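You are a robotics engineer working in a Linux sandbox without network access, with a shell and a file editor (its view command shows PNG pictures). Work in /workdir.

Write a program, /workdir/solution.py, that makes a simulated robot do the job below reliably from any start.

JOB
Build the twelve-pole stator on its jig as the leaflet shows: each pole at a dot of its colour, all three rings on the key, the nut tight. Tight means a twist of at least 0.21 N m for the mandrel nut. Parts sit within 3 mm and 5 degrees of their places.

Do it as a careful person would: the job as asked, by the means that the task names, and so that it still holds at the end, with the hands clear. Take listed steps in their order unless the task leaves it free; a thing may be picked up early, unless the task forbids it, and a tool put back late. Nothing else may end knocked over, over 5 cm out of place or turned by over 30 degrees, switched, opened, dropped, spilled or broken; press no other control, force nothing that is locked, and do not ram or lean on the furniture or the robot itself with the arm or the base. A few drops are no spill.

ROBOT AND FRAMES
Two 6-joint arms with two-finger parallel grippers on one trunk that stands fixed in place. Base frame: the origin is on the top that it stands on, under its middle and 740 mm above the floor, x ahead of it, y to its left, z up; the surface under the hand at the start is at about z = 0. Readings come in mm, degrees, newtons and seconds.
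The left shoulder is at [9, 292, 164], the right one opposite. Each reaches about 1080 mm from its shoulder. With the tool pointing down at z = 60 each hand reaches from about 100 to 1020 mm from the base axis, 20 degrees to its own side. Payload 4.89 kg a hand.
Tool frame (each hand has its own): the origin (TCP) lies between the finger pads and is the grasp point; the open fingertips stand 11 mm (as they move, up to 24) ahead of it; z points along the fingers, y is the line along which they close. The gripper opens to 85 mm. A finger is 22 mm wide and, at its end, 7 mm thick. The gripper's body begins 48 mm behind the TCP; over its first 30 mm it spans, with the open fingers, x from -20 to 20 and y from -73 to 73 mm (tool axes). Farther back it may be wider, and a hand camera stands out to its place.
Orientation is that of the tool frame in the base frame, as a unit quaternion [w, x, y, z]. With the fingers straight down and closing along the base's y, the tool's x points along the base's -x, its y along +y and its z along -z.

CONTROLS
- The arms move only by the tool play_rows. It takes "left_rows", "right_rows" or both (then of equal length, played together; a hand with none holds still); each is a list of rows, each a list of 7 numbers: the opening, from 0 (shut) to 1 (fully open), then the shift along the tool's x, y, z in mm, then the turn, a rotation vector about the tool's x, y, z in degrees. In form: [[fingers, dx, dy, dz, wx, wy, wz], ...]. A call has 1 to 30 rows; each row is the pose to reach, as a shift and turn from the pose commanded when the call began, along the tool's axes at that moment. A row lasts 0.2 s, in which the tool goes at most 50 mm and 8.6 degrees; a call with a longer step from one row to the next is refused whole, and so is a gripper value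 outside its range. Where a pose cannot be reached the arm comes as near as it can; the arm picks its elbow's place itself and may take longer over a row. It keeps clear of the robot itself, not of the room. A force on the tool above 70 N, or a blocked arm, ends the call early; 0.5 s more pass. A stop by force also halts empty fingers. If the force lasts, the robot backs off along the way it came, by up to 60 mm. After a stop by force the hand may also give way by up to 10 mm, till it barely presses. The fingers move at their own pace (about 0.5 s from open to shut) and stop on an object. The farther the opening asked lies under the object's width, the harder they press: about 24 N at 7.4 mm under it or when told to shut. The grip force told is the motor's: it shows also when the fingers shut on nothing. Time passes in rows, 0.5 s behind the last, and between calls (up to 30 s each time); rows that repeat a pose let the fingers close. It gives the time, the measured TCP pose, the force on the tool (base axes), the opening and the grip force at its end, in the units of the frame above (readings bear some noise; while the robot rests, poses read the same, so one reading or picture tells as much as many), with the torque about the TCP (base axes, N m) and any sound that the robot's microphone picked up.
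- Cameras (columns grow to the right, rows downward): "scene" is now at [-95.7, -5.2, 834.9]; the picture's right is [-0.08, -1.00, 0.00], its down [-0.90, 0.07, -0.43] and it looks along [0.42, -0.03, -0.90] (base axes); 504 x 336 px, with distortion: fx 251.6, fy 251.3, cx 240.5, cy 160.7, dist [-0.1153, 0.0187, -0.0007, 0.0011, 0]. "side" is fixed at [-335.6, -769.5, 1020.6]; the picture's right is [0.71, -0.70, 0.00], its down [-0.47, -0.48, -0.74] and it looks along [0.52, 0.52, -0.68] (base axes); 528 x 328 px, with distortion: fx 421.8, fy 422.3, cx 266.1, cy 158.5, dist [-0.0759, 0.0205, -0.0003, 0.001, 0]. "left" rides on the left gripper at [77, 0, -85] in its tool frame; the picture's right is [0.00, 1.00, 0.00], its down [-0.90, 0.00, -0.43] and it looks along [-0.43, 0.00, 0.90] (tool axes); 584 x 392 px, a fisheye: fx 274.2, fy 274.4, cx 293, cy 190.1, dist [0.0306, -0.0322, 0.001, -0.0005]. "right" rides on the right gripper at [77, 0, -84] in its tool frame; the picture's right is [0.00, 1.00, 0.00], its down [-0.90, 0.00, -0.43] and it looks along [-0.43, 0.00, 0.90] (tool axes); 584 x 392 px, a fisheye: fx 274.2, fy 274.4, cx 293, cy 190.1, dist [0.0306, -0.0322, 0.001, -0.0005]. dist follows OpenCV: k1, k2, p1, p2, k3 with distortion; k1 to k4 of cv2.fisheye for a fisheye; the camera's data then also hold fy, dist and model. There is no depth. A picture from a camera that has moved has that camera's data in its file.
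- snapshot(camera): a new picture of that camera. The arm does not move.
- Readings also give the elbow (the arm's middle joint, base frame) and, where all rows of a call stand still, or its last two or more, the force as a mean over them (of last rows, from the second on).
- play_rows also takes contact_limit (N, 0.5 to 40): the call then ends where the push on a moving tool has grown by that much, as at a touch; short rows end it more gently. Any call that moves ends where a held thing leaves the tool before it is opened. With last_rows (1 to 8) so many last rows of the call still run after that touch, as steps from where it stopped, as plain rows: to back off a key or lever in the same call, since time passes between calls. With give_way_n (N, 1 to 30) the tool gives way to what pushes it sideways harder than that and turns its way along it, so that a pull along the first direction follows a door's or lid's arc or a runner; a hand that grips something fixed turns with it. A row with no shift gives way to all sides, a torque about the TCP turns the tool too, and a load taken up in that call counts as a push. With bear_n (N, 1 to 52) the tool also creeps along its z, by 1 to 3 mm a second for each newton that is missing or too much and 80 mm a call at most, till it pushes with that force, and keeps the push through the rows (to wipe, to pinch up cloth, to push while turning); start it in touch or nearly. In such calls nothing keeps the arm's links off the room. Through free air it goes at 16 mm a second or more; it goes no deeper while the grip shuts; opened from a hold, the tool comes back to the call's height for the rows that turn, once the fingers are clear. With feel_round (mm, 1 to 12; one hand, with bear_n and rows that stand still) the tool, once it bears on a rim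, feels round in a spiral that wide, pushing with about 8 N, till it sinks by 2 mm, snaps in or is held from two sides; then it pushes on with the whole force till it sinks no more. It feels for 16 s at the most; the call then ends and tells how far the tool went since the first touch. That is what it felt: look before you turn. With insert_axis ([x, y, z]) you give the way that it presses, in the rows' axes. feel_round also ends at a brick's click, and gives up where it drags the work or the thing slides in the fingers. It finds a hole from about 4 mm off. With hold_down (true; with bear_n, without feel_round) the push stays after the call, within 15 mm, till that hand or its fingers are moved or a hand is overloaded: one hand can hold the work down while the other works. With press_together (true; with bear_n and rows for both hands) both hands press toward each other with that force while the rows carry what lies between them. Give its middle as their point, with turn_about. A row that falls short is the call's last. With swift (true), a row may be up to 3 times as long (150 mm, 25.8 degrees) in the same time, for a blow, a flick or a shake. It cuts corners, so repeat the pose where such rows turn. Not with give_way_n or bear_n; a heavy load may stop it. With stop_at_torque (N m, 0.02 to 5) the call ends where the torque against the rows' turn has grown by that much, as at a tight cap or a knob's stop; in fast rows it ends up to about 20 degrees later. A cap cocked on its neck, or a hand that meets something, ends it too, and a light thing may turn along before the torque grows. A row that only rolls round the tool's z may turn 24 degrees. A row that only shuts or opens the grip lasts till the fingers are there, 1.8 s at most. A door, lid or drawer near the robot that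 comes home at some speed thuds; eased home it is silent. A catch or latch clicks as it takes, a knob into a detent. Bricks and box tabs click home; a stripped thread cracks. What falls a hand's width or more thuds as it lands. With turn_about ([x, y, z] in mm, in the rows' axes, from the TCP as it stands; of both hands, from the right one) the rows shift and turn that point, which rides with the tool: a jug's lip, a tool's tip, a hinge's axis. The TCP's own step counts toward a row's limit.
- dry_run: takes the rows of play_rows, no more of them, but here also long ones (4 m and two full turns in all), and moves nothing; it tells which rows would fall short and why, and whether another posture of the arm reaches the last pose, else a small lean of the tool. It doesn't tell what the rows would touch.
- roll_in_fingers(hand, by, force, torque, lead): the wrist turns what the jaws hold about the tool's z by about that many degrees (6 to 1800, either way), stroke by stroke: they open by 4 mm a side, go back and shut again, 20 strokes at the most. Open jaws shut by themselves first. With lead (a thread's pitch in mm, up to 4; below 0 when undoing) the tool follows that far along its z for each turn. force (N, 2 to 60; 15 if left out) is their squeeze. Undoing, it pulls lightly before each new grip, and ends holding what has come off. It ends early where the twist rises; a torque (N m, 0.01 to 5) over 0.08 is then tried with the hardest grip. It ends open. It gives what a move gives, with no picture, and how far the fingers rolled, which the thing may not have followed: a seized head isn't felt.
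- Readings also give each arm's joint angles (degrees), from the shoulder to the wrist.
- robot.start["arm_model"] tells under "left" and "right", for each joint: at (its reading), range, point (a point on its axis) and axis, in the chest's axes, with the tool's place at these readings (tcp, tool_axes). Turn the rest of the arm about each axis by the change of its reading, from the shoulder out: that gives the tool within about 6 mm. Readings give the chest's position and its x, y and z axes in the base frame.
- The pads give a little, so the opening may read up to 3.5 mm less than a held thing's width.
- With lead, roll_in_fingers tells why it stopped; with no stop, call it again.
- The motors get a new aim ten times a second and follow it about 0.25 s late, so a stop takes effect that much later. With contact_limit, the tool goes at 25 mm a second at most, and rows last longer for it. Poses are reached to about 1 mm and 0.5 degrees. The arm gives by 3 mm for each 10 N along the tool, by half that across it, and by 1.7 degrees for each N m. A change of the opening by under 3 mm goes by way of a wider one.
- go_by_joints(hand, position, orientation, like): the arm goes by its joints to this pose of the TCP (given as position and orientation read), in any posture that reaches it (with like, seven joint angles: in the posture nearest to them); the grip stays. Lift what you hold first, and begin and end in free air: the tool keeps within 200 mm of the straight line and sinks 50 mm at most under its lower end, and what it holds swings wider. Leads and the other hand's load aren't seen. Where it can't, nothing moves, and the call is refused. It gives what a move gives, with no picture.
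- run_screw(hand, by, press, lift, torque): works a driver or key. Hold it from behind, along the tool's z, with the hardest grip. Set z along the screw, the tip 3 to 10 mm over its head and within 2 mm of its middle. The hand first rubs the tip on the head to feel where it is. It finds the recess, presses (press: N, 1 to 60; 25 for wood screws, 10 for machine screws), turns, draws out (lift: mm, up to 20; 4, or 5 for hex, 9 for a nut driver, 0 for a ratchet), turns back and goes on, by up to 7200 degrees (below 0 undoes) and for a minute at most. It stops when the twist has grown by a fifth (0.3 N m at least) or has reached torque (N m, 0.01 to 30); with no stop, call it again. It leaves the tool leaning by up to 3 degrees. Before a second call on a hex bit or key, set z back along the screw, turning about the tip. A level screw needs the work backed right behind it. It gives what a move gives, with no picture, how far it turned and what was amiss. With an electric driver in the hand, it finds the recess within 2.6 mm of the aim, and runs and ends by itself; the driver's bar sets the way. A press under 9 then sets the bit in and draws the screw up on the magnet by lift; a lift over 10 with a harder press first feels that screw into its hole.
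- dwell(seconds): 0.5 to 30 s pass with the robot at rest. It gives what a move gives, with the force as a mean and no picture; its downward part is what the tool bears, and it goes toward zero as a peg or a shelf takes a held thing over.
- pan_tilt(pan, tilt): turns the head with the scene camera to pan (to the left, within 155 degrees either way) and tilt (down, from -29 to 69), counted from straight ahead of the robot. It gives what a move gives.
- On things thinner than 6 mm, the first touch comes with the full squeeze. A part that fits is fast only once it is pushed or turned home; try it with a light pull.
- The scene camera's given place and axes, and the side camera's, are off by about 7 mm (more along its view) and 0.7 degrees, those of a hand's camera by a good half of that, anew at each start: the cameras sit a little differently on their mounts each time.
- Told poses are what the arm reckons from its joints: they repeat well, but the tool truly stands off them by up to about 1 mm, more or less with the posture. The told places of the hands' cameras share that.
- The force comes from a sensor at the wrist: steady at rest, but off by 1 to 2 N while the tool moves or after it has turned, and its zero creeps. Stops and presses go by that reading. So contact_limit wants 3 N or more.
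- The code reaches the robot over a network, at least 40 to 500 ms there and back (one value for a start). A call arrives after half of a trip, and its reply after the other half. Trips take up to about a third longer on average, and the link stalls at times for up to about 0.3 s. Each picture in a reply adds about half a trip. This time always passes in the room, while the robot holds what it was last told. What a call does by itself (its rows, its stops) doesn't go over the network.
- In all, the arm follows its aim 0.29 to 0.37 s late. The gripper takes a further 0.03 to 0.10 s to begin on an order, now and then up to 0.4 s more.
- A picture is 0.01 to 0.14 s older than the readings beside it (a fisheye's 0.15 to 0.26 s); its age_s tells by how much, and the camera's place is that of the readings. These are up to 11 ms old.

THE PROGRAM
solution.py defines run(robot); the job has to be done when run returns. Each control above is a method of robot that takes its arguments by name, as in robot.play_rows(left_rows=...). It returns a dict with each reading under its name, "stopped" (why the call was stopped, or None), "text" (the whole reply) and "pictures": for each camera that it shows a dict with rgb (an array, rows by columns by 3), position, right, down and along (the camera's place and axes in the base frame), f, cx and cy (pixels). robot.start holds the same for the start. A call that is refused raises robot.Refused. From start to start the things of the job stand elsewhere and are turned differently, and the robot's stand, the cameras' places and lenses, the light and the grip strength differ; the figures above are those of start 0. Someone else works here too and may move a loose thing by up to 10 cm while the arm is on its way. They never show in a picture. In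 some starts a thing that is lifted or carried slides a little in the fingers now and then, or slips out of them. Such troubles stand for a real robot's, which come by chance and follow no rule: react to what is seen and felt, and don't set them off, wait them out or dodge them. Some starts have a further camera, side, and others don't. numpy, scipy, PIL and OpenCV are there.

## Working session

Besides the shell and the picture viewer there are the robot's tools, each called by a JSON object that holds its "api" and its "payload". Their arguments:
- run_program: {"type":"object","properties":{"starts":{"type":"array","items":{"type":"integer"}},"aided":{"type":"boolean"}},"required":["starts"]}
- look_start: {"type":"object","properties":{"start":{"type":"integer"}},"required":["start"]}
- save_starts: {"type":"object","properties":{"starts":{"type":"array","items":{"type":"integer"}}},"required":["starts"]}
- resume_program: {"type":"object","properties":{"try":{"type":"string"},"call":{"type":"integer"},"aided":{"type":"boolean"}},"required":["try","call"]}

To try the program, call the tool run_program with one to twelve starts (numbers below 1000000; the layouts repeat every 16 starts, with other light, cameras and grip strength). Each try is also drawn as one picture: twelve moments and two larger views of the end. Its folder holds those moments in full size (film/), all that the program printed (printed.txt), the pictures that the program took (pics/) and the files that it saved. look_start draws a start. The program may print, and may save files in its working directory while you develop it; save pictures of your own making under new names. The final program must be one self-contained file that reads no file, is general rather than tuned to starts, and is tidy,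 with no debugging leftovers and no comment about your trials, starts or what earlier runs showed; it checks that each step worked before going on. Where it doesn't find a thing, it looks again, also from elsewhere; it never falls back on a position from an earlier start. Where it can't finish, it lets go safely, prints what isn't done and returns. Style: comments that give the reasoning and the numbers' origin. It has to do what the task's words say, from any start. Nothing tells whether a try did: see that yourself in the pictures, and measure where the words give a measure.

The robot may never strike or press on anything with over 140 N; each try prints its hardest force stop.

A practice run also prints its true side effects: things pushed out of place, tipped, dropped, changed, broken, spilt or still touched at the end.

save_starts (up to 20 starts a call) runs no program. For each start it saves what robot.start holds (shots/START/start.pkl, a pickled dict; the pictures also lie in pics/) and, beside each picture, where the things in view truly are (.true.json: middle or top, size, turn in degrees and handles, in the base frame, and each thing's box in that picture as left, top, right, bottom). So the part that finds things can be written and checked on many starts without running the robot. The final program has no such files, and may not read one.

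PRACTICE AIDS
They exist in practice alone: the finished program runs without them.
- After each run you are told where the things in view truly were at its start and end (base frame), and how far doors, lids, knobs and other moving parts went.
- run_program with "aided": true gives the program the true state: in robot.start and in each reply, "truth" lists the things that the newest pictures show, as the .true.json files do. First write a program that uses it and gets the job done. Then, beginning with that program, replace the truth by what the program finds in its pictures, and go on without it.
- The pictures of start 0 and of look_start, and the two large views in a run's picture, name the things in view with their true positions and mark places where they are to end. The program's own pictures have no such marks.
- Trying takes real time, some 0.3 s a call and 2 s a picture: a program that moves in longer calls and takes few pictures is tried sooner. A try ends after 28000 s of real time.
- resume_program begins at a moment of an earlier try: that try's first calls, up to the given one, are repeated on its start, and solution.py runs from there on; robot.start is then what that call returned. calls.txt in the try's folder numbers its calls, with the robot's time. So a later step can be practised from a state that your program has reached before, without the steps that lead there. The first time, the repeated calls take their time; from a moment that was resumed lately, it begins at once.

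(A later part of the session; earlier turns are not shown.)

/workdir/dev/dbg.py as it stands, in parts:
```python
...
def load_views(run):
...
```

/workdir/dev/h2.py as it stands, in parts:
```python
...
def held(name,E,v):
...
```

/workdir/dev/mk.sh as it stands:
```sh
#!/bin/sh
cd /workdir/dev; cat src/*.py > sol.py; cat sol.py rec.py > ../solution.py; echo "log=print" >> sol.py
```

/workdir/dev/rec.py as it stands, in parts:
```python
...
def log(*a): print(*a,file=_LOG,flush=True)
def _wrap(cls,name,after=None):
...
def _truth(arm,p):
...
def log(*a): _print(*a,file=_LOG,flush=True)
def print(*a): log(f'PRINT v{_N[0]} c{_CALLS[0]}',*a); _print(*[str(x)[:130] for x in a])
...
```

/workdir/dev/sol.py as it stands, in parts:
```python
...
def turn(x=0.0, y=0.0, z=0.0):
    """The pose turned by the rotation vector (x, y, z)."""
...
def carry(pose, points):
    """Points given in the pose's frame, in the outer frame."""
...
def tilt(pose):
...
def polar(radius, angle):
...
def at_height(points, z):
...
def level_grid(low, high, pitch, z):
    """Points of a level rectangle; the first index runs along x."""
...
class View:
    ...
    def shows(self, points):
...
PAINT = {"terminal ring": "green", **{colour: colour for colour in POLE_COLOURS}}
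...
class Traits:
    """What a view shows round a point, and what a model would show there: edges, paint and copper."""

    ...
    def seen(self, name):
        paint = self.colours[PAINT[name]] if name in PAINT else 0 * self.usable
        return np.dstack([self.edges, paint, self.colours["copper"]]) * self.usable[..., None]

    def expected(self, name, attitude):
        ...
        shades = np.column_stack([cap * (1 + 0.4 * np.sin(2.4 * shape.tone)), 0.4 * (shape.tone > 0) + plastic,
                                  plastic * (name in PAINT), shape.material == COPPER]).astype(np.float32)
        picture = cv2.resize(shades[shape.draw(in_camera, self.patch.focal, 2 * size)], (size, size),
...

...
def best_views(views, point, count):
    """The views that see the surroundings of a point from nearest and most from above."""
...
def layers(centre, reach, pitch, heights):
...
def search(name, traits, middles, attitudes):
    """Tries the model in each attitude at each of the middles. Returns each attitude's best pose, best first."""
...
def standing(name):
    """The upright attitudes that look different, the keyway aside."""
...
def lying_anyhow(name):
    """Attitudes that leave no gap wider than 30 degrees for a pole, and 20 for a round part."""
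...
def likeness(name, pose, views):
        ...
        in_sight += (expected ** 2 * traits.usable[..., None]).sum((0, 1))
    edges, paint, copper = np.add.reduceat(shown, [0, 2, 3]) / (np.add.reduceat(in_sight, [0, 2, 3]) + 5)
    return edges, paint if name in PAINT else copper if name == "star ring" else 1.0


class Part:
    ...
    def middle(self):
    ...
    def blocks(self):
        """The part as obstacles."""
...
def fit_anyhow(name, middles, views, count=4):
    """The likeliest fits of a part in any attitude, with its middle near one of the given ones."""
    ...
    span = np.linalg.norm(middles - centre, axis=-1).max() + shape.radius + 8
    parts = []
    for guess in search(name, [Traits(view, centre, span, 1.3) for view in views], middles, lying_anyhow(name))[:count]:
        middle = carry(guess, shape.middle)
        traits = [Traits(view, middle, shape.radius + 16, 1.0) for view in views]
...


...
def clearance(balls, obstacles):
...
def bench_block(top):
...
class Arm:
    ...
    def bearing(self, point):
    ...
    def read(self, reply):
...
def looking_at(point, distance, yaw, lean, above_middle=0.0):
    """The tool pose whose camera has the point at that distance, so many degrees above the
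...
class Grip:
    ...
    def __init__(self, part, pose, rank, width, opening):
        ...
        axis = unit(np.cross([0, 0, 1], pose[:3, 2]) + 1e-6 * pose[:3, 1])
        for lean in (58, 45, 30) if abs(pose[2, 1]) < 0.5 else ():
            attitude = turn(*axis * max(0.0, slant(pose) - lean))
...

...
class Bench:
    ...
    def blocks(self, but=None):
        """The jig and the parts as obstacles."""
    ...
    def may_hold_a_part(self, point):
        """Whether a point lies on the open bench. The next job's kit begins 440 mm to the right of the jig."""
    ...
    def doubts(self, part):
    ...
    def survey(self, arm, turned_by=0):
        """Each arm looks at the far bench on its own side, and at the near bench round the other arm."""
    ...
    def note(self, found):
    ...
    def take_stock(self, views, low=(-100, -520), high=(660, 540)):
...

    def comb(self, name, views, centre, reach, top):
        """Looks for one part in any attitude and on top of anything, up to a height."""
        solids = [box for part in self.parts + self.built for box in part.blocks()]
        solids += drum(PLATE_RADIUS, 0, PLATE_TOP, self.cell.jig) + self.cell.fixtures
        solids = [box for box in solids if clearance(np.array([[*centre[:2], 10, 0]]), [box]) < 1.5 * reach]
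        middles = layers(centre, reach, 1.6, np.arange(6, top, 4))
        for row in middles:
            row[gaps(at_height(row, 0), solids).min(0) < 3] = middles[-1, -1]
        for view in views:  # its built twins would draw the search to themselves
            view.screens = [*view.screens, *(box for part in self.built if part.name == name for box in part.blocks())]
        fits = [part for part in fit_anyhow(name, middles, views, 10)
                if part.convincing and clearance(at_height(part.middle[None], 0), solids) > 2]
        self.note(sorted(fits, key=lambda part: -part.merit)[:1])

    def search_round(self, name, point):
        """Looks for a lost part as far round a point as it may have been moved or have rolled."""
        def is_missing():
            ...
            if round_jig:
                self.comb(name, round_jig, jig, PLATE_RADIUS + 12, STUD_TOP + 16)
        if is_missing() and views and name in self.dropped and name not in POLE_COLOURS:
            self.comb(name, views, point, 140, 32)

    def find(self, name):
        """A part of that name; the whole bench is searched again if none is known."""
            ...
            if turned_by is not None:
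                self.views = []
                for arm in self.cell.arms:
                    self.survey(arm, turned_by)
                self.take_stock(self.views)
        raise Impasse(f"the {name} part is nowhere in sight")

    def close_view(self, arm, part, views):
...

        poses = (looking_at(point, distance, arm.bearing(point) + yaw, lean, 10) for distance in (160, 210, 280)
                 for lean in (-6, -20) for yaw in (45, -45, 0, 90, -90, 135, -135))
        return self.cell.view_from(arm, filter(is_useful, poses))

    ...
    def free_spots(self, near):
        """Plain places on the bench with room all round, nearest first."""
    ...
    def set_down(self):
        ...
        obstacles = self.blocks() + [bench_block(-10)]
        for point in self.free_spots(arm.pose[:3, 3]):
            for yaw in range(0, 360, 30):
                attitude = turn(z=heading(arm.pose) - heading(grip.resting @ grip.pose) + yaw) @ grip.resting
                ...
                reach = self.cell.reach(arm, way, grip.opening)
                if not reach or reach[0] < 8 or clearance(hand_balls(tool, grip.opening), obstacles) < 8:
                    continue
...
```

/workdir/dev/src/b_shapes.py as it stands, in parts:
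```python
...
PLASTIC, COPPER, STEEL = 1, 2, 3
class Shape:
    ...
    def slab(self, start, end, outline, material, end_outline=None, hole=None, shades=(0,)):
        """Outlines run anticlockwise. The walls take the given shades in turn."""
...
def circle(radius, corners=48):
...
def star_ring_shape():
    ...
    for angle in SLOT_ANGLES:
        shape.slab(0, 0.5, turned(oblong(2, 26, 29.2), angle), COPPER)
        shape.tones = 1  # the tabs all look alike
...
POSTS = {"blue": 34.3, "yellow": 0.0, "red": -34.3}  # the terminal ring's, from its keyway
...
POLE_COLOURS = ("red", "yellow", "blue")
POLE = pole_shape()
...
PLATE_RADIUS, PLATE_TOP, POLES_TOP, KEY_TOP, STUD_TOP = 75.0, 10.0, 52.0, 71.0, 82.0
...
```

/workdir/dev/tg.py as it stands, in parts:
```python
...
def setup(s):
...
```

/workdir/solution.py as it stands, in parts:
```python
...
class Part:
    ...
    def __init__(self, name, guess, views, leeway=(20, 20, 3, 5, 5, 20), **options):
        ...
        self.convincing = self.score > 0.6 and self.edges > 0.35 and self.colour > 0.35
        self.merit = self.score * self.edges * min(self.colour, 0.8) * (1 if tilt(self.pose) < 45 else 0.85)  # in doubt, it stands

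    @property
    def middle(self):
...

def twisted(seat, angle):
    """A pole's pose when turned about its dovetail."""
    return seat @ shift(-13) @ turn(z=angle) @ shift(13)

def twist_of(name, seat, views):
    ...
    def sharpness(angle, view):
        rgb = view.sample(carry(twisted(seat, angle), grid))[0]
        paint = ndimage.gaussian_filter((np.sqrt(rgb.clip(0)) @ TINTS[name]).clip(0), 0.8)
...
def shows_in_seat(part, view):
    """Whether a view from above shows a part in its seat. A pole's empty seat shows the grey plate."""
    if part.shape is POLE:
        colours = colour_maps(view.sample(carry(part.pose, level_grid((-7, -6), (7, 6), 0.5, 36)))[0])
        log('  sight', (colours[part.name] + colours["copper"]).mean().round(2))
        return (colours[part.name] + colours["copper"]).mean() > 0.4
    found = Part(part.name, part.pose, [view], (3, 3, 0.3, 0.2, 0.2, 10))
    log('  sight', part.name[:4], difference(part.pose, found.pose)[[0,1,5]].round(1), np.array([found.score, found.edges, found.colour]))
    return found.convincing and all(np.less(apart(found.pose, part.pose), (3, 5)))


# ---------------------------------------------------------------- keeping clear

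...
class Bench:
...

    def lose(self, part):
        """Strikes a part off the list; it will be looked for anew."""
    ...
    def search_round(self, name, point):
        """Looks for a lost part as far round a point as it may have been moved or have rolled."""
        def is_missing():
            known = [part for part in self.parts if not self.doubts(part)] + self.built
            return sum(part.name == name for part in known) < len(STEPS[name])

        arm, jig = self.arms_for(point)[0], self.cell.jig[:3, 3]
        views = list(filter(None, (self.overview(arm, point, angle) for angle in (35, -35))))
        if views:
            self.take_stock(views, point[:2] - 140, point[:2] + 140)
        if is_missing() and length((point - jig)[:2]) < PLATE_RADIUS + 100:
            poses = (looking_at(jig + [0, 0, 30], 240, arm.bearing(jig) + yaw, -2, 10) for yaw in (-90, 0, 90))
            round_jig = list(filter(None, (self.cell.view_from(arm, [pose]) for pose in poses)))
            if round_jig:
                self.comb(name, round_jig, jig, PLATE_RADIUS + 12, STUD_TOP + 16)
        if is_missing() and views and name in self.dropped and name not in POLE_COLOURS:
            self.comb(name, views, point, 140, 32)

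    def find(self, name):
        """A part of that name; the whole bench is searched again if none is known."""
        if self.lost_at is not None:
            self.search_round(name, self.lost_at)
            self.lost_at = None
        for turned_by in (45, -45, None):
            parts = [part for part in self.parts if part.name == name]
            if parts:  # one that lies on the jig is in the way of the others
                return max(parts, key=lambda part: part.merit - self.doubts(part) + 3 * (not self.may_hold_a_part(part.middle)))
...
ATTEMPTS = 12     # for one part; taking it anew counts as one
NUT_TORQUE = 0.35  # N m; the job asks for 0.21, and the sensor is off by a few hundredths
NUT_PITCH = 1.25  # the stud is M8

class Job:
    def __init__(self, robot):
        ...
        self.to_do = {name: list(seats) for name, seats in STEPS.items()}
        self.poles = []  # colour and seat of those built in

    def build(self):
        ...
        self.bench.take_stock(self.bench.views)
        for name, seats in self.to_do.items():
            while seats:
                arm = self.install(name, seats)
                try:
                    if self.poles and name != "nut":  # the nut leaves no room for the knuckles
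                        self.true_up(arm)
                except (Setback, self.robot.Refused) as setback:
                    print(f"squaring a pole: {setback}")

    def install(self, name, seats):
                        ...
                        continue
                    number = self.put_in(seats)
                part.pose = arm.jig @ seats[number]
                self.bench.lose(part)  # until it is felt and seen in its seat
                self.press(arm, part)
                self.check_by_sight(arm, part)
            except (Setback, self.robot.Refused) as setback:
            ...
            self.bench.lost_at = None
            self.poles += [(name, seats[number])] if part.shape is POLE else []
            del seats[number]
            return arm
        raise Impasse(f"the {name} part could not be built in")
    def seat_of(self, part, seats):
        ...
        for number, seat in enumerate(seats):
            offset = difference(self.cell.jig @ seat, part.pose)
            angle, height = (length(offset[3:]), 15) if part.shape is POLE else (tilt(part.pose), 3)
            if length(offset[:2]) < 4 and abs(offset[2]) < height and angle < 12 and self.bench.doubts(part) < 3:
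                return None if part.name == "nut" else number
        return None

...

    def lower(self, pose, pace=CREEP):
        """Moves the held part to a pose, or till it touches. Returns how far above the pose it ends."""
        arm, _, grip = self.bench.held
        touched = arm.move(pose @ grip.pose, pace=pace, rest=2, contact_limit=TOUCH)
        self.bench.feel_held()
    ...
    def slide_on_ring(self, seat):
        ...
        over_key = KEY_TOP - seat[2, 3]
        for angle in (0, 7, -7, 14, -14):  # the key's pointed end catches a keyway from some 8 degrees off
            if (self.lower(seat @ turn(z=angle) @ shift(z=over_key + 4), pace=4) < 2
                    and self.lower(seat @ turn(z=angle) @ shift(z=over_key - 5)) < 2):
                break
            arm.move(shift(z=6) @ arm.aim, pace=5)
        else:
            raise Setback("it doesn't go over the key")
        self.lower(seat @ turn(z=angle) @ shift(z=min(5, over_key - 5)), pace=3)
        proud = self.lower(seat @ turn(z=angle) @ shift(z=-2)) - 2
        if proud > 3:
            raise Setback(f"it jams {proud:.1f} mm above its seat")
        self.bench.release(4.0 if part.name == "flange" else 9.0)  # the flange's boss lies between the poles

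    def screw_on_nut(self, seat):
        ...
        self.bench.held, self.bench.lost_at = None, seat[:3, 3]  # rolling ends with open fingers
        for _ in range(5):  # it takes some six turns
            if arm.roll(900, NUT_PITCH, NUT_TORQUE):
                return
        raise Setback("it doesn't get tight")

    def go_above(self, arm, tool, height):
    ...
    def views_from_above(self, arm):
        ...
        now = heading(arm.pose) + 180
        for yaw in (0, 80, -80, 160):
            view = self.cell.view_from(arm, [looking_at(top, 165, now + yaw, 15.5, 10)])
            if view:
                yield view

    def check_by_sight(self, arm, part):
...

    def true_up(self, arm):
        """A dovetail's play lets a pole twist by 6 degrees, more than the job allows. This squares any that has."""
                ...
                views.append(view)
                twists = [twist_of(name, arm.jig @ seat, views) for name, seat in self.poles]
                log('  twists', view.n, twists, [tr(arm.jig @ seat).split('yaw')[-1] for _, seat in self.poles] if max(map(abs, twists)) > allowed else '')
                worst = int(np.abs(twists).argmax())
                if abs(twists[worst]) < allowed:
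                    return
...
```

View /workdir/pics/a.png

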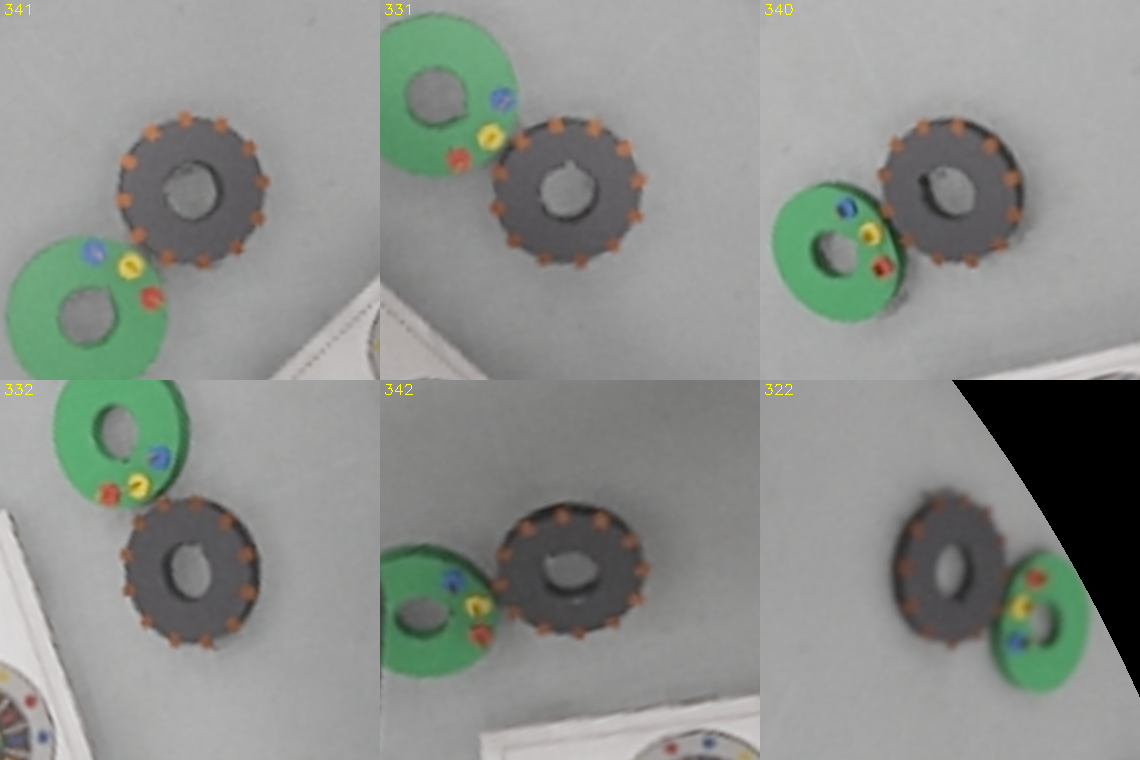

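```bash
cd /workdir/dev; export OMP_NUM_THREADS=1; sed -i 's/oblong(2, 26, 29.2)/oblong(2.1, 24.4, 29.2)/' src/b_shapes.py; sh mk.sh; sed -n 2380,2390p ../runs/018_start5/calls.txt | cut -c1-200; cat > q4.py <<'E'
from dbg import *
V={v.n:v for v in load_views('018_start5') if v.n>=319}
for n in(320,321,322,323,324): v=V[n]; print(n,v.tag,v.tool[:3,3],carry(v.camera@turn(x=12),[0,0,330]),v.shows(np.array([[[452,-243,5.]]])))
vs=[V[320],V[321]]; c=carry(vs[0].camera@turn(x=12),[0,0,330])
for cen,reach in((c,140),(np.array([452,-243,5.]),30)):
  t=time.time()
  for p in fit_anyhow('star ring',layers(cen,reach,1.6,np.arange(6,32,4)),vs,5): print(p.middle,round(tilt(p.pose)),np.array([p.score,p.edges,p.colour]))
  print(time.time()-t)
for vs in([V[341],V[340]],[V[331],V[332]]):
  for p in fit_anyhow('star ring',layers(np.array([452,-243,5.]),30,1.6,np.arange(6,32,4)),vs,3): print(p.middle,round(tilt(p.pose)),np.array([p.score,p.edges,p.colour]))
E
python3 q4.py
```

```text
2380 4075.5 s dry_run
2381 4080.3 s play_rows
2382 4080.5 s dry_run
2383 4083.5 s play_rows
2384 4084.9 s play_rows
2385 4085.2 s dry_run
2386 4089.3 s play_rows
2387 4089.6 s dry_run
2388 4093.6 s play_rows
2389 4093.8 s snapshot
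2390 4094.2 s dry_run
320 search_round [328.  -55.2 231.9] [291.2  -36.09   2.17] [[ True]]
321 search_round [286.2 -76.6 232.2] [291.29 -34.79   2.59] [[False]]
322 search_round [266.7 -32.4 176.9] [260.45 -34.45 -56.46] [[ True]]
323 search_round [276.9 -35.8 176.7] [278.65 -42.48 -56.63] [[ True]]
324 search_round [280.8 -25.4 176.3] [287.96 -23.73 -57.05] [[ True]]
[275.45 -29.74  49.84] 2 [1.25 0.57 0.  ]
[275.37 -29.57  50.45] 2 [1.25 0.57 0.  ]
[275.06 -29.66  51.09] 2 [1.31 0.58 0.  ]
[275.48 -29.54  50.73] 1 [1.26 0.58 0.  ]
[275.18 -29.73  50.7 ] 1 [1.28 0.56 0.  ]
4.455445051193237
[ 444.78 -233.96   18.06] 81 [1.45 0.61 0.12]
[ 450.63 -238.86    5.74] 9 [1.32 0.56 0.13]
[ 449.86 -237.56    7.12] 8 [1.35 0.53 0.13]
[ 447.19 -236.61   12.85] 83 [1.57 0.6  0.12]
[ 447.02 -236.61   13.12] 83 [1.58 0.61 0.12]
1.764214038848877
[ 453.2  -242.38    5.04] 1 [1.04 0.43 0.16]
[ 453.35 -242.48    5.04] 1 [1.07 0.43 0.15]
[ 453.22 -242.25    5.08] 1 [1.08 0.43 0.17]
[ 453.71 -242.46    2.57] 2 [1.29 0.48 0.13]
[ 453.8  -242.25    2.32] 2 [1.33 0.48 0.13]
[ 453.62 -242.25    2.47] 2 [1.35 0.5  0.13]
```

```bash
cd /workdir/dev; cat src/a_head.py | sed -n 1,45p; sed -n 1,30p src/b_shapes.py; grep -n "POSTS" src/*.py; sed -n '/^def colour_maps/,/^def /p' src/c_view.py; grep -h "sight [0-9]" ../runs/01[678]*/log.txt | awk '{print $2}' | sort -n | uniq -c | head -8
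```

```text
"""Builds the twelve-pole stator on its jig.

The leaflet's order is: hub, four red, four yellow and four blue poles, locking
flange, star ring, terminal ring, nut.

The fits leave about a millimetre of play, less than the cameras and arms are off
by. So each hand camera is first calibrated on the jig's twelve dots, every part is
located by fitting its model to the pictures, and a held part is lined up in a
picture that shows both it and the dots. Each step is checked by touch and by sight.

Units are mm, degrees and N. A pose is a 4 x 4 matrix in the base frame.
"""
import itertools

import cv2
import numpy as np
from scipy import fft, ndimage
from scipy.optimize import least_squares
from scipy.spatial.distance import cdist
from scipy.spatial.transform import Rotation


# ---------------------------------------------------------------- poses

def shift(x=0.0, y=0.0, z=0.0):
    pose = np.eye(4)
    pose[:3, 3] = x, y, z
    return pose


def turn(x=0.0, y=0.0, z=0.0):
    """The pose turned by the rotation vector (x, y, z)."""
    pose = np.eye(4)
    pose[:3, :3] = cv2.Rodrigues(np.radians([float(x), float(y), float(z)]))[0]
    return pose


def frame(x_axis, y_axis, z_axis, origin):
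    pose = np.eye(4)
    pose[:3] = np.column_stack([x_axis, y_axis, z_axis, origin])
    return pose


def inverse(pose):
    return np.linalg.inv(pose)
# ---------------------------------------------------------------- models of the parts
# All sizes were measured in calibrated close-up pictures. A part's origin is the
# middle of its underside. The x axis points to a ring's keyway and to a pole's shoe.

PLASTIC, COPPER, STEEL = 1, 2, 3


class Shape:
    """A part as a stack of slabs along one axis, which makes it easy to draw from
    back to front. Faces that look alike share a tone; the tones' colours are left
    open, since they change with the light."""

    def __init__(self, axis, height):
        self.axis, self.height = axis, height
        self.middle = np.array([0.0, 0.0, height / 2])
        self.corners, self.faces, self.tones = [], [], 1

    def _outline(self, outline, level):
        points = np.roll(at_height(np.asarray(outline, float), level), self.axis + 1, axis=1)
        self.corners.extend(points)
        return np.arange(len(self.corners) - len(points), len(self.corners))

    def _walls(self, low, high, span, material, shades):
        for i, shade in zip(range(len(low)), itertools.cycle(shades)):
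            j = (i + 1) % len(low)
            loop = np.array([low[i], low[j], high[j], high[i]])
            self.faces.append(([loop], span, False, self.tones + shade, material))
        self.tones += max(shades) + 1

    def slab(self, start, end, outline, material, end_outline=None, hole=None, shades=(0,)):
src/b_shapes.py:140:POSTS = {"blue": 34.3, "yellow": 0.0, "red": -34.3}  # the terminal ring's, from its keyway
src/b_shapes.py:146:    for angle in POSTS.values():
def colour_maps(rgb):
    """For each colour, how surely each pixel has it (0 to 1)."""
    hue, saturation, value = cv2.split(cv2.cvtColor(cv2.GaussianBlur(rgb, (0, 0), 0.7).clip(0), cv2.COLOR_RGB2HSV))
    vivid = np.clip((saturation * value / (value + 12) - 0.16) / 0.14, 0, 1)  # 12 hushes the grain in the dark
    return {name: vivid * np.clip(((high - low) / 2 - np.abs(wrap(hue - (low + high) / 2))) / 6 + 0.5, 0, 1)
            for name, (low, high) in HUES.items()}


def level_grid(low, high, pitch, z):
      1 0.27
      1 0.33
      1 0.42
      2 0.45
      2 0.59
      1 0.6
      1 0.63
      1 0.68
```

```bash
cd /workdir/dev; cp -r src src_018; cat > ed.py <<'E'
def rep(f,a,b):
    p='/workdir/dev/src/'+f+'.py'; s=open(p).read(); assert s.count(a)==1,(f,s.count(a),a[:60]); open(p,'w').write(s.replace(a,b))
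E
cat > e1.py <<'E'
from ed import rep
rep('a_head','from scipy.spatial.distance import cdist\n','')
# shapes
rep('b_shapes','PLASTIC, COPPER, STEEL = 1, 2, 3','PLASTIC, ACCENT, STEEL = 1, 2, 3  # an accent is copper or a coloured terminal post')
import re
p='/workdir/dev/src/b_shapes.py'; s=open(p).read(); open(p,'w').write(s.replace('COPPER','ACCENT'))
rep('b_shapes','''POSTS = {"blue": 34.3, "yellow": 0.0, "red": -34.3}  # the terminal ring's, from its keyway


''','')
rep('b_shapes','''    for angle in POSTS.values():
        shape.slab(8, 11.5, circle(4.3, 16) + polar(23.0, angle), STEEL)''','''    for angle in (-34.3, 0, 34.3):
        shape.slab(8, 11.5, circle(4.3, 16) + polar(23.0, angle), ACCENT)''')
# parts
rep('e_parts','edges, paint and copper.','edges, paint and accents.')
rep('e_parts','''        return np.dstack([self.edges, paint, self.colours["copper"]]) * self.usable[..., None]''',
'''        accent = sum(self.colours[colour] for colour in (POLE_COLOURS if name == "terminal ring" else ["copper"]))
        return np.dstack([self.edges, paint, accent]) * self.usable[..., None]''')
rep('e_parts','shape.material == COPPER','shape.material == ACCENT')
rep('e_parts','''    edges, paint, copper = np.add.reduceat(shown, [0, 2, 3]) / (np.add.reduceat(in_sight, [0, 2, 3]) + 5)
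    return edges, paint if name in PAINT else copper if name == "star ring" else 1.0''',
'''    # An accent that is out of sight counts as shown.
    edges, paint, accent = (np.add.reduceat(shown, [0, 2, 3]) + [0, 0, 5]) / (np.add.reduceat(in_sight, [0, 2, 3]) + 5)
    if name == "terminal ring" and tilt(pose) < 90:  # only its posts tell which side is up
        return edges, min(paint, 2 * accent)
    return edges, paint if name in PAINT else accent if name == "star ring" else 1.0''')
rep('e_parts','''    parts = []
    for guess in search(name, [Traits(view, centre, span, 1.3) for view in views], middles, lying_anyhow(name))[:count]:
''','''    traits = [Traits(view, centre, span, 1.3) for view in views]
    parts, guesses = [], search(name, traits, middles, lying_anyhow(name))[:count]
    if shape is not POLE:  # most likely it lies flat, on one side or the other
        guesses += [search(name, traits, middles, [turn(x=angle) @ attitude for attitude in standing(name)])[0]
                    for angle in (0, 180)]
    for guess in guesses:
''')
# grips
rep('h_grips','for lean in (58, 45, 30) if','for lean in range(55, 25, -5) if')
# bench
rep('i_bench','''    def comb(self, name, views, centre, reach, top):
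        """Looks for one part in any attitude and on top of anything, up to a height."""
        solids = [box for part in self.parts + self.built for box in part.blocks()]
''','''    def comb(self, name, views, centre, reach, top):
        """Looks for one part in any attitude and on top of anything, up to a height."""
        others = [part for part in self.parts if part.shape is POLE or part.merit > 0.6]  # a poor fit may be this very part
        solids = [box for part in others + self.built for box in part.blocks()]
''')
rep('i_bench','''        solids = [box for box in solids if clearance(np.array([[*centre[:2], 10, 0]]), [box]) < 1.5 * reach]
''','''        solids = [box for box in solids + [bench_block(0)] if clearance(at_height(centre[None], 0), [box]) < 1.5 * reach]
''')
rep('i_bench','''        for view in views:  # its built twins would draw the search to themselves
            view.screens = [*view.screens, *(box for part in self.built if part.name == name for box in part.blocks())]
        fits = [part for part in fit_anyhow(name, middles, views, 10)
                if part.convincing and clearance(at_height(part.middle[None], 0), solids) > 2]
        self.note(sorted(fits, key=lambda part: -part.merit)[:1])
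''','''        for view in views:  # its built twins would draw the search to themselves
            view.screens = [*view.screens, *(box for part in self.built if part.name == name for box in part.blocks())]
        return [part for part in fit_anyhow(name, middles, views, 10)
                if part.convincing and clearance(at_height(part.middle[None], 0), solids) > 1]

    def note_best(self, fits):
        self.note(sorted(fits, key=lambda part: self.doubts(part) / 4 - part.merit)[:1])
''')
rep('i_bench','''                self.comb(name, round_jig, jig, PLATE_RADIUS + 12, STUD_TOP + 16)''','''                self.note_best(self.comb(name, round_jig, jig, PLATE_RADIUS + 12, STUD_TOP + 16))''')
rep('i_bench','''            self.comb(name, views, point, 140, 32)

''','''            self.note_best(self.comb(name, views, point * [1, 1, 0], 140, 32))

    def search_everywhere(self, name, turned_by):
        self.views = []
        for arm in self.cell.arms:
            self.survey(arm, turned_by)
        self.take_stock(self.views)
        if name in self.dropped and name not in POLE_COLOURS:  # a round part can roll far
            tiles = [(best_views(self.views, centre, 3), centre)
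                     for centre in level_grid((-20, -440), (720, 540), 160, 0).reshape(-1, 3)]
            fits = [part for views, centre in tiles if len(views) > 1 for part in self.comb(name, views, centre, 85, 32)]
            self.note_best(part for part in fits if self.may_hold_a_part(part.middle))

''')
rep('i_bench','''                self.views = []
                for arm in self.cell.arms:
                    self.survey(arm, turned_by)
                self.take_stock(self.views)
        raise''','''                self.search_everywhere(name, turned_by)
        raise''')
rep('i_bench','''        poses = (looking_at(point, distance, arm.bearing(point) + yaw, lean, 10) for distance in (160, 210, 280)
                 for lean in (-6, -20) for yaw in (45, -45, 0, 90, -90, 135, -135))''',
'''        poses = (looking_at(point, distance, arm.bearing(point) + yaw, lean, 10)
                 for distances, leans in (((160, 210, 280), (-6, -20)), ((160, 210, 280), (10, 25)), ((350,), (10, -6, -20)))
                 for distance in distances for lean in leans for yaw in (45, -45, 0, 90, -90, 135, -135))''')
rep('i_bench','''        for point in self.free_spots(arm.pose[:3, 3]):
            for yaw''','''        for room, point in ((room, point) for room in (8, 2) for point in self.free_spots(arm.pose[:3, 3])):
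            for yaw''')
rep('i_bench','reach[0] < 8 or','reach[0] < room or')
E
python3 e1.py; sed -i '/^_wrap(Bench,.comb/d' rec.py; cat >> rec.py <<'E'
_wrap(Bench,'note_best',lambda s,r,*a:log(f'comb v{_N[0]}',[(p.name,p.middle.round(),round(tilt(p.pose)),round(float(p.merit),2),_truth(0,p)) for p in s.parts[:1]]))
E
sh mk.sh; grep -n "COPPER" src/*.py; export OMP_NUM_THREADS=1; cat > q4.py <<'E'
from tg import *
V={v.n:v for v in load_views('018_start5') if v.n>=319}
for vs in([V[341],V[340]],[V[331],V[332]]):
  for p in fit_anyhow('star ring',layers(np.array([452,-243,5.]),30,1.6,np.arange(6,32,4)),vs,2): print(p.middle,round(tilt(p.pose)),np.array([p.score,p.edges,p.colour,p.merit]))
  for p in fit_anyhow('terminal ring',layers(np.array([459,-302,5.]),30,1.6,np.arange(6,32,4)),vs,2): print('term',p.middle,round(tilt(p.pose)),np.array([p.score,p.edges,p.colour,p.merit]))
j=setup(5); b=j.bench; b.parts=[]; b.dropped={'star ring','nut','flange'}
def sv(arm,t): b.views=[V[n] for n in range(325,335)]
b.survey=sv
for nm in('star ring','nut','flange'):
  b.note_best=lambda fits:print(nm,[(p.middle.round(),round(tilt(p.pose)),round(float(p.merit),2)) for p in sorted(fits,key=lambda p:-p.merit)[:8]])
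  t=time.time(); b.search_everywhere(nm,0); print(time.time()-t)
E
python3 q4.py
```

```text
[ 453.2  -242.38    5.04] 1 [1.04 0.43 0.17 0.08]
[ 453.35 -242.48    5.04] 1 [1.07 0.43 0.16 0.07]
[ 453.21 -242.36    5.16] 1 [1.02 0.43 0.16 0.07]
[ 452.81 -242.76    4.52] 179 [1.87 0.67 0.95 0.85]
term [ 459.19 -301.55    4.44] 2 [1.67 0.73 0.73 0.9 ]
term [ 459.23 -301.59    4.35] 179 [1.51 0.74 0.84 0.77]
term [ 459.2  -301.51    4.53] 2 [1.83 0.81 0.94 1.18]
term [ 459.23 -301.57    4.31] 178 [1.53 0.74 0.84 0.77]
[ 453.71 -242.46    2.57] 2 [1.29 0.48 0.14 0.09]
[ 453.8  -242.25    2.32] 2 [1.33 0.48 0.14 0.09]
[ 453.41 -242.45    2.65] 2 [1.31 0.48 0.14 0.09]
[ 453.5  -242.51    2.31] 179 [2.08 0.7  0.95 0.99]
term [ 460.06 -301.83    1.98] 1 [1.8  0.74 0.7  0.94]
term [ 460.12 -301.92    1.86] 179 [1.61 0.75 0.86 0.82]
term [ 460.   -301.77    2.1 ] 1 [2.02 0.81 0.96 1.31]
term [ 460.11 -301.89    1.85] 179 [1.64 0.75 0.86 0.84]
star ring [(array([ 453., -243.,    3.]), 179, 0.83)]
163.28478693962097
nut [(array([-75., 257.,  14.]), 119, 0.2), (array([ 446., -238.,    1.]), 157, 0.17), (array([-81., -56.,   6.]), 127, 0.17), (array([ 446., -240.,    1.]), 159, 0.16), (array([ 446., -240.,    1.]), 159, 0.16), (array([ 446., -240.,    1.]), 159, 0.16), (array([ 446., -238.,    2.]), 155, 0.16)]
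120.67589235305786
flange [(array([ 286., -367.,   28.]), 87, 0.53), (array([198., 261.,  32.]), 95, 0.44), (array([198., 262.,  31.]), 95, 0.43), (array([ 260., -369.,    8.]), 85, 0.42), (array([ 252., -352.,   30.]), 98, 0.42), (array([ 453., -242.,    8.]), 4, 0.39), (array([212., 266.,  36.]), 95, 0.39), (array([211., 265.,  33.]), 94, 0.39)]
146.03546810150146
```

```bash
cd /workdir/dev; cat > e2.py <<'E'
from ed import rep
rep('e_parts','''  # in doubt, it stands
''','''  # in doubt, it stands
        self.certain = self.shape is POLE or self.merit > 0.6  # without a colour, a tray's edge can reach 0.5
''')
rep('i_bench','''        others = [part for part in self.parts if part.shape is POLE or part.merit > 0.6]  # a poor fit may be this very part
        solids = [box for part in others + self.built for box in part.blocks()]
''','''        others = [part for part in self.parts if part.certain] + self.built
        solids = [box for part in others for box in part.blocks()]
''')
rep('i_bench','''        def is_missing():
            known = [part for part in self.parts if not self.doubts(part)] + self.built
            return sum(part.name == name for part in known) < len(STEPS[name])

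''','')
rep('i_bench','''    def lose(self, part):''','''    def is_missing(self, name):
        known = [part for part in self.parts if part.certain and not self.doubts(part)] + self.built
        return sum(part.name == name for part in known) < len(STEPS[name])

    def may_have_rolled(self, name):
        return name in self.dropped and name not in POLE_COLOURS and self.is_missing(name)

    def lose(self, part):''')
rep('i_bench','if is_missing() and length(','if self.is_missing(name) and length(')
rep('i_bench','if is_missing() and views and name in self.dropped and name not in POLE_COLOURS:','if views and self.may_have_rolled(name):')
rep('i_bench','if name in self.dropped and name not in POLE_COLOURS:  # a round part can roll far','if self.may_have_rolled(name):')
rep('i_bench','''            parts = [part for part in self.parts if part.name == name]
            if parts:  # one''','''            parts = [part for part in self.parts if part.name == name and (part.certain or turned_by != 45)]
            if parts:  # one''')
# job
rep('j_job','''NUT_TORQUE = 0.35  # N m; the job asks for 0.21, and the sensor is off by a few hundredths
''','')
rep('j_job','''        for _ in range(5):  # it takes some six turns
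            if arm.roll(900, NUT_PITCH, NUT_TORQUE):
                return
''','''        for _ in range(5):  # it takes some six turns
            if arm.roll(900, NUT_PITCH, torque=0.27):  # the job asks for 0.21 N m
                arm.roll(20, NUT_PITCH, torque=0.35)   # for a margin; the pads hold little more
                return
''')
rep('j_job','''    def lower(self, pose, pace=CREEP):
        """Moves the held part to a pose, or till it touches. Returns how far above the pose it ends."""
        arm, _, grip = self.bench.held
        touched = arm.move(pose @ grip.pose, pace=pace, rest=2, contact_limit=TOUCH)''','''    def lower(self, pose, pace=CREEP, push=TOUCH):
        """Moves the held part to a pose, or till it meets that push. Returns how far above the pose it ends."""
        arm, _, grip = self.bench.held
        touched = arm.move(pose @ grip.pose, pace=pace, rest=2, contact_limit=push)''')
rep('j_job','''        for angle in (0, 7, -7, 14, -14):  # the key's pointed end catches a keyway from some 8 degrees off
            if (self.lower(seat @ turn(z=angle) @ shift(z=over_key + 4), pace=4) < 2
                    and self.lower(seat @ turn(z=angle) @ shift(z=over_key - 5)) < 2):
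                break
            arm.move(shift(z=6) @ arm.aim, pace=5)
        else:
            raise Setback("it doesn't go over the key")
        self.lower(seat @ turn(z=angle) @ shift(z=min(5, over_key - 5)), pace=3)
        proud = self.lower(seat @ turn(z=angle) @ shift(z=-2)) - 2
        if proud > 3:
            raise Setback(f"it jams {proud:.1f} mm above its seat")
        self.bench.release(4.0 if part.name == "flange" else 9.0)  # the flange's boss lies between the poles
''','''        # The mandrel's chamfer and the key's pointed end guide a ring that is pushed a little.
        for angle, push in ((0, 9), (0, 16), (4, 16), (-4, 16), (9, 12), (-9, 12), (15, 12), (-15, 12)):
            goal = seat @ turn(z=angle)
            if (self.lower(goal @ shift(z=over_key + 4), pace=4) < 2
                    and self.lower(goal @ shift(z=over_key - 6), push=push) < 2
                    and self.lower(goal @ shift(z=min(5, over_key - 6)), pace=3, push=push) < 2
                    and self.lower(goal @ shift(z=-2), push=push) < 5):
                self.bench.release(4.0 if part.name == "flange" else 9.0)  # the flange's boss lies between the poles
                return
            arm.move(shift(z=over_key + 4) @ goal @ self.bench.held[2].pose, pace=5)
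        raise Setback("it doesn't go down over the key")
''')
rep('j_job','''        self.poles = []  # colour and seat of those built in
''','''        self.poles = {}  # those built in, with their seats
''')
rep('j_job','''        for name, seats in self.to_do.items():
            while seats:
                arm = self.install(name, seats)
                try:
                    if self.poles and name != "nut":  # the nut leaves no room for the knuckles
                        self.true_up(arm)
                except (Setback, self.robot.Refused) as setback:
                    print(f"squaring a pole: {setback}")
''','''        for _ in range(30):  # 17 parts, and some to build in again
            name = next((name for name, seats in self.to_do.items() if seats), None)
            if name is None:
                return
            arm = self.install(name, self.to_do[name])
            try:
                if name in POLE_COLOURS and self.bench.dropped:
                    self.count_poles(arm)
                if self.poles and name != "nut":  # the nut leaves no room for the knuckles
                    self.true_up(arm)
            except (Setback, self.robot.Refused) as setback:
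                print(f"checking the poles: {setback}")
''')
rep('j_job','''                    number = self.put_in(seats)
''','''                    number = self.put_in(seats)
                elif part.shape is POLE:  # it may be wedged, and would then take the hub along if pulled
                    outward, _, height, _, lean, _ = difference(arm.jig @ seats[number], part.pose)
                    self.square(arm, arm.jig @ seats[number], shift(outward, 0, max(height, 0)) @ turn(y=lean))
''')
rep('j_job','''            self.poles += [(name, seats[number])] if part.shape is POLE else []
            del seats[number]
            return arm''','''            seat = seats.pop(number)
            if part.shape is POLE:
                self.poles[part] = seat
            return arm''')
rep('j_job','''            offset = difference(self.cell.jig @ seat, part.pose)
            angle, height = (length(offset[3:]), 15) if part.shape is POLE else (tilt(part.pose), 3)
            if length(offset[:2]) < 4 and abs(offset[2]) < height and angle < 12 and self.bench.doubts(part) < 3:
                return None if part.name == "nut" else number
''','''            if part.shape is POLE:
                foot = shift(-13, 0, 8)  # of the dovetail, which is 20 mm long
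                offset = difference(self.cell.jig @ seat @ foot, part.pose @ foot)
                is_in = abs(offset[2]) < 19 and length(offset[3:]) < 20
            else:
                offset = difference(self.cell.jig @ seat, part.pose)
                is_in = abs(offset[2]) < 3 and tilt(part.pose) < 12 and part.name != "nut"
            if is_in and length(offset[:2]) < 5 and self.bench.doubts(part) < 3:
                return number
''')
rep('j_job','''    def true_up(self, arm):''','''    def count_poles(self, arm):
        """A mishap can push a pole out of its slot. Any that has gone is put back on the list."""
        gone = list(self.poles)
        for view in self.views_from_above(arm):
            gone = [part for part in gone if not shows_in_seat(part, view)]
            if not gone:
                return
        for part in gone:
            print(f"{part.name}: it has left its seat")
            self.to_do[part.name].append(self.poles.pop(part))
            self.bench.built.remove(part)
            self.bench.lost_at = part.middle

    def true_up(self, arm):''')
rep('j_job','''                twists = [twist_of(name, arm.jig @ seat, views) for name, seat in self.poles]
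                log('  twists', view.n, twists, [tr(arm.jig @ seat).split('yaw')[-1] for _, seat in self.poles] if max(map(abs, twists)) > allowed else '')
                worst = int(np.abs(twists).argmax())
''','''                twists = {part: twist_of(part.name, arm.jig @ seat, views) for part, seat in self.poles.items()}
                log('  twists', view.n, list(twists.values()), [tr(arm.jig @ seat).split('yaw')[-1] for seat in self.poles.values()] if max(map(abs, twists.values())) > allowed else '')
                worst = max(twists, key=lambda part: abs(twists[part]))
''')
rep('j_job','''            if views:
                self.square(arm, arm.jig @ self.poles[worst][1], twists[worst])

    def square(self, arm, seat, twist):
        """Takes a twisted pole by the top of its outer flange and turns it back about its dovetail."""
        arm.asked_opening = 9.0
        pose = twisted(seat, twist)
        pinch = shift(9.6, 0, 37.5 + fingertip(2)) @ turn(z=90) @ DOWN  # a millimetre above the bobbin's bridge
        tool = self.go_above(arm, pose @ pinch, 12)
        if not arm.move(tool, pace=CREEP, rest=2, contact_limit=TOUCH):
            arm.set_opening(0)
            log('  pinch', arm.opening, arm.force, tr(seat))
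            arm.move(seat @ inverse(pose) @ tool, pace=1, rest=2)
            log('  turned', arm.opening, arm.force, tr(seat))
            arm.set_opening(9.0)
        arm.move(shift(z=12) @ arm.aim, pace=6)
''','''            self.square(arm, arm.jig @ self.poles[worst], twisted(twists[worst]))

    def square(self, arm, seat, error):
        """Takes a pole that is off its seat by the top of its outer flange, and sets it straight."""
        arm.asked_opening = 12.0
        pinch = shift(9.6, 0, 37.5 + fingertip(2)) @ turn(z=90) @ DOWN  # a millimetre above the bobbin's bridge
        tool = self.go_above(arm, seat @ error @ pinch, 12)
        goal = seat @ inverse(seat @ error) @ tool
        arm.move(tool, pace=CREEP, rest=2, contact_limit=TOUCH)
        if arm.pose[2, 3] < tool[2, 3] + 2:
            arm.set_opening(0)
            log('  pinch', arm.opening, arm.force, tr(seat))
            arm.move(shift(z=tool[2, 3] - goal[2, 3]) @ goal, pace=1, rest=2)
            if error[2, 3] > 1:
                arm.move(goal, pace=CREEP, contact_limit=15)
            log('  turned', arm.opening, arm.force, tr(seat))
            arm.set_opening(12.0)
        arm.move(shift(z=tool[2, 3] + 12 - arm.aim[2, 3]) @ arm.aim, pace=6)
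''')
rep('j_job','''        for yaw in (0, 80, -80, 160):
            view = self.cell.view_from(arm, [looking_at(top, 165, now + yaw, 15.5, 10)])
            if view:
                yield view
''','''        views = filter(None, (self.cell.view_from(arm, [looking_at(top, 165, now + yaw, 15.5, 10)])
                              for yaw in (0, 80, -80, 160)))
        first = next(views, None)
        if first is None:
            raise Unreachable("there is no view from above")
        return itertools.chain([first], views)
''')
rep('e_parts','''def twisted(seat, angle):
    """A pole's pose when turned about its dovetail."""
    return seat @ shift(-13)''','''def twisted(angle):
    """A pole's turn about its dovetail."""
    return shift(-13)''')
rep('e_parts','carry(twisted(seat, angle), grid)','carry(seat @ twisted(angle), grid)')
E
python3 e2.py; sh mk.sh; python3 -c "import sol"; cat > flip.py <<'E'

# ---- dev only: turn round parts over once, so that they have to be righted
if NOPOLES:
    for _c in POLE_COLOURS: STEPS[_c]=[]
_JOB=[None]
_ji=Job.__init__
def _ji2(self,robot): _ji(self,robot); _JOB[0]=self
Job.__init__=_ji2
_gr=grips
def grips(part,obstacles,clutter=None):
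    G=_gr(part,obstacles,clutter)
    if part.name in FLIP:
        G=[g for g in G if slant(g.pose)>55 and g.pose[2,0]>0]
        for g in G:
            g.fit_to_build=False; g.resting=turn(*unit(np.cross([0,0,1],g.pose[:3,2]))*(60+48))
    return G
_sd=Bench.set_down
def _sd2(self):
    n=self.held[1].name; _sd(self)
    if n in FLIP: FLIP.remove(n); self.lose(self.parts[0]); self.mishaps.pop(); log('FLIPPED',n)
Bench.set_down=_sd2
E
(echo; echo "NOPOLES=1; FLIP=['flange','star ring','terminal ring','nut']"; cat flip.py) >> ../solution.py
```

```text
(no output)
```

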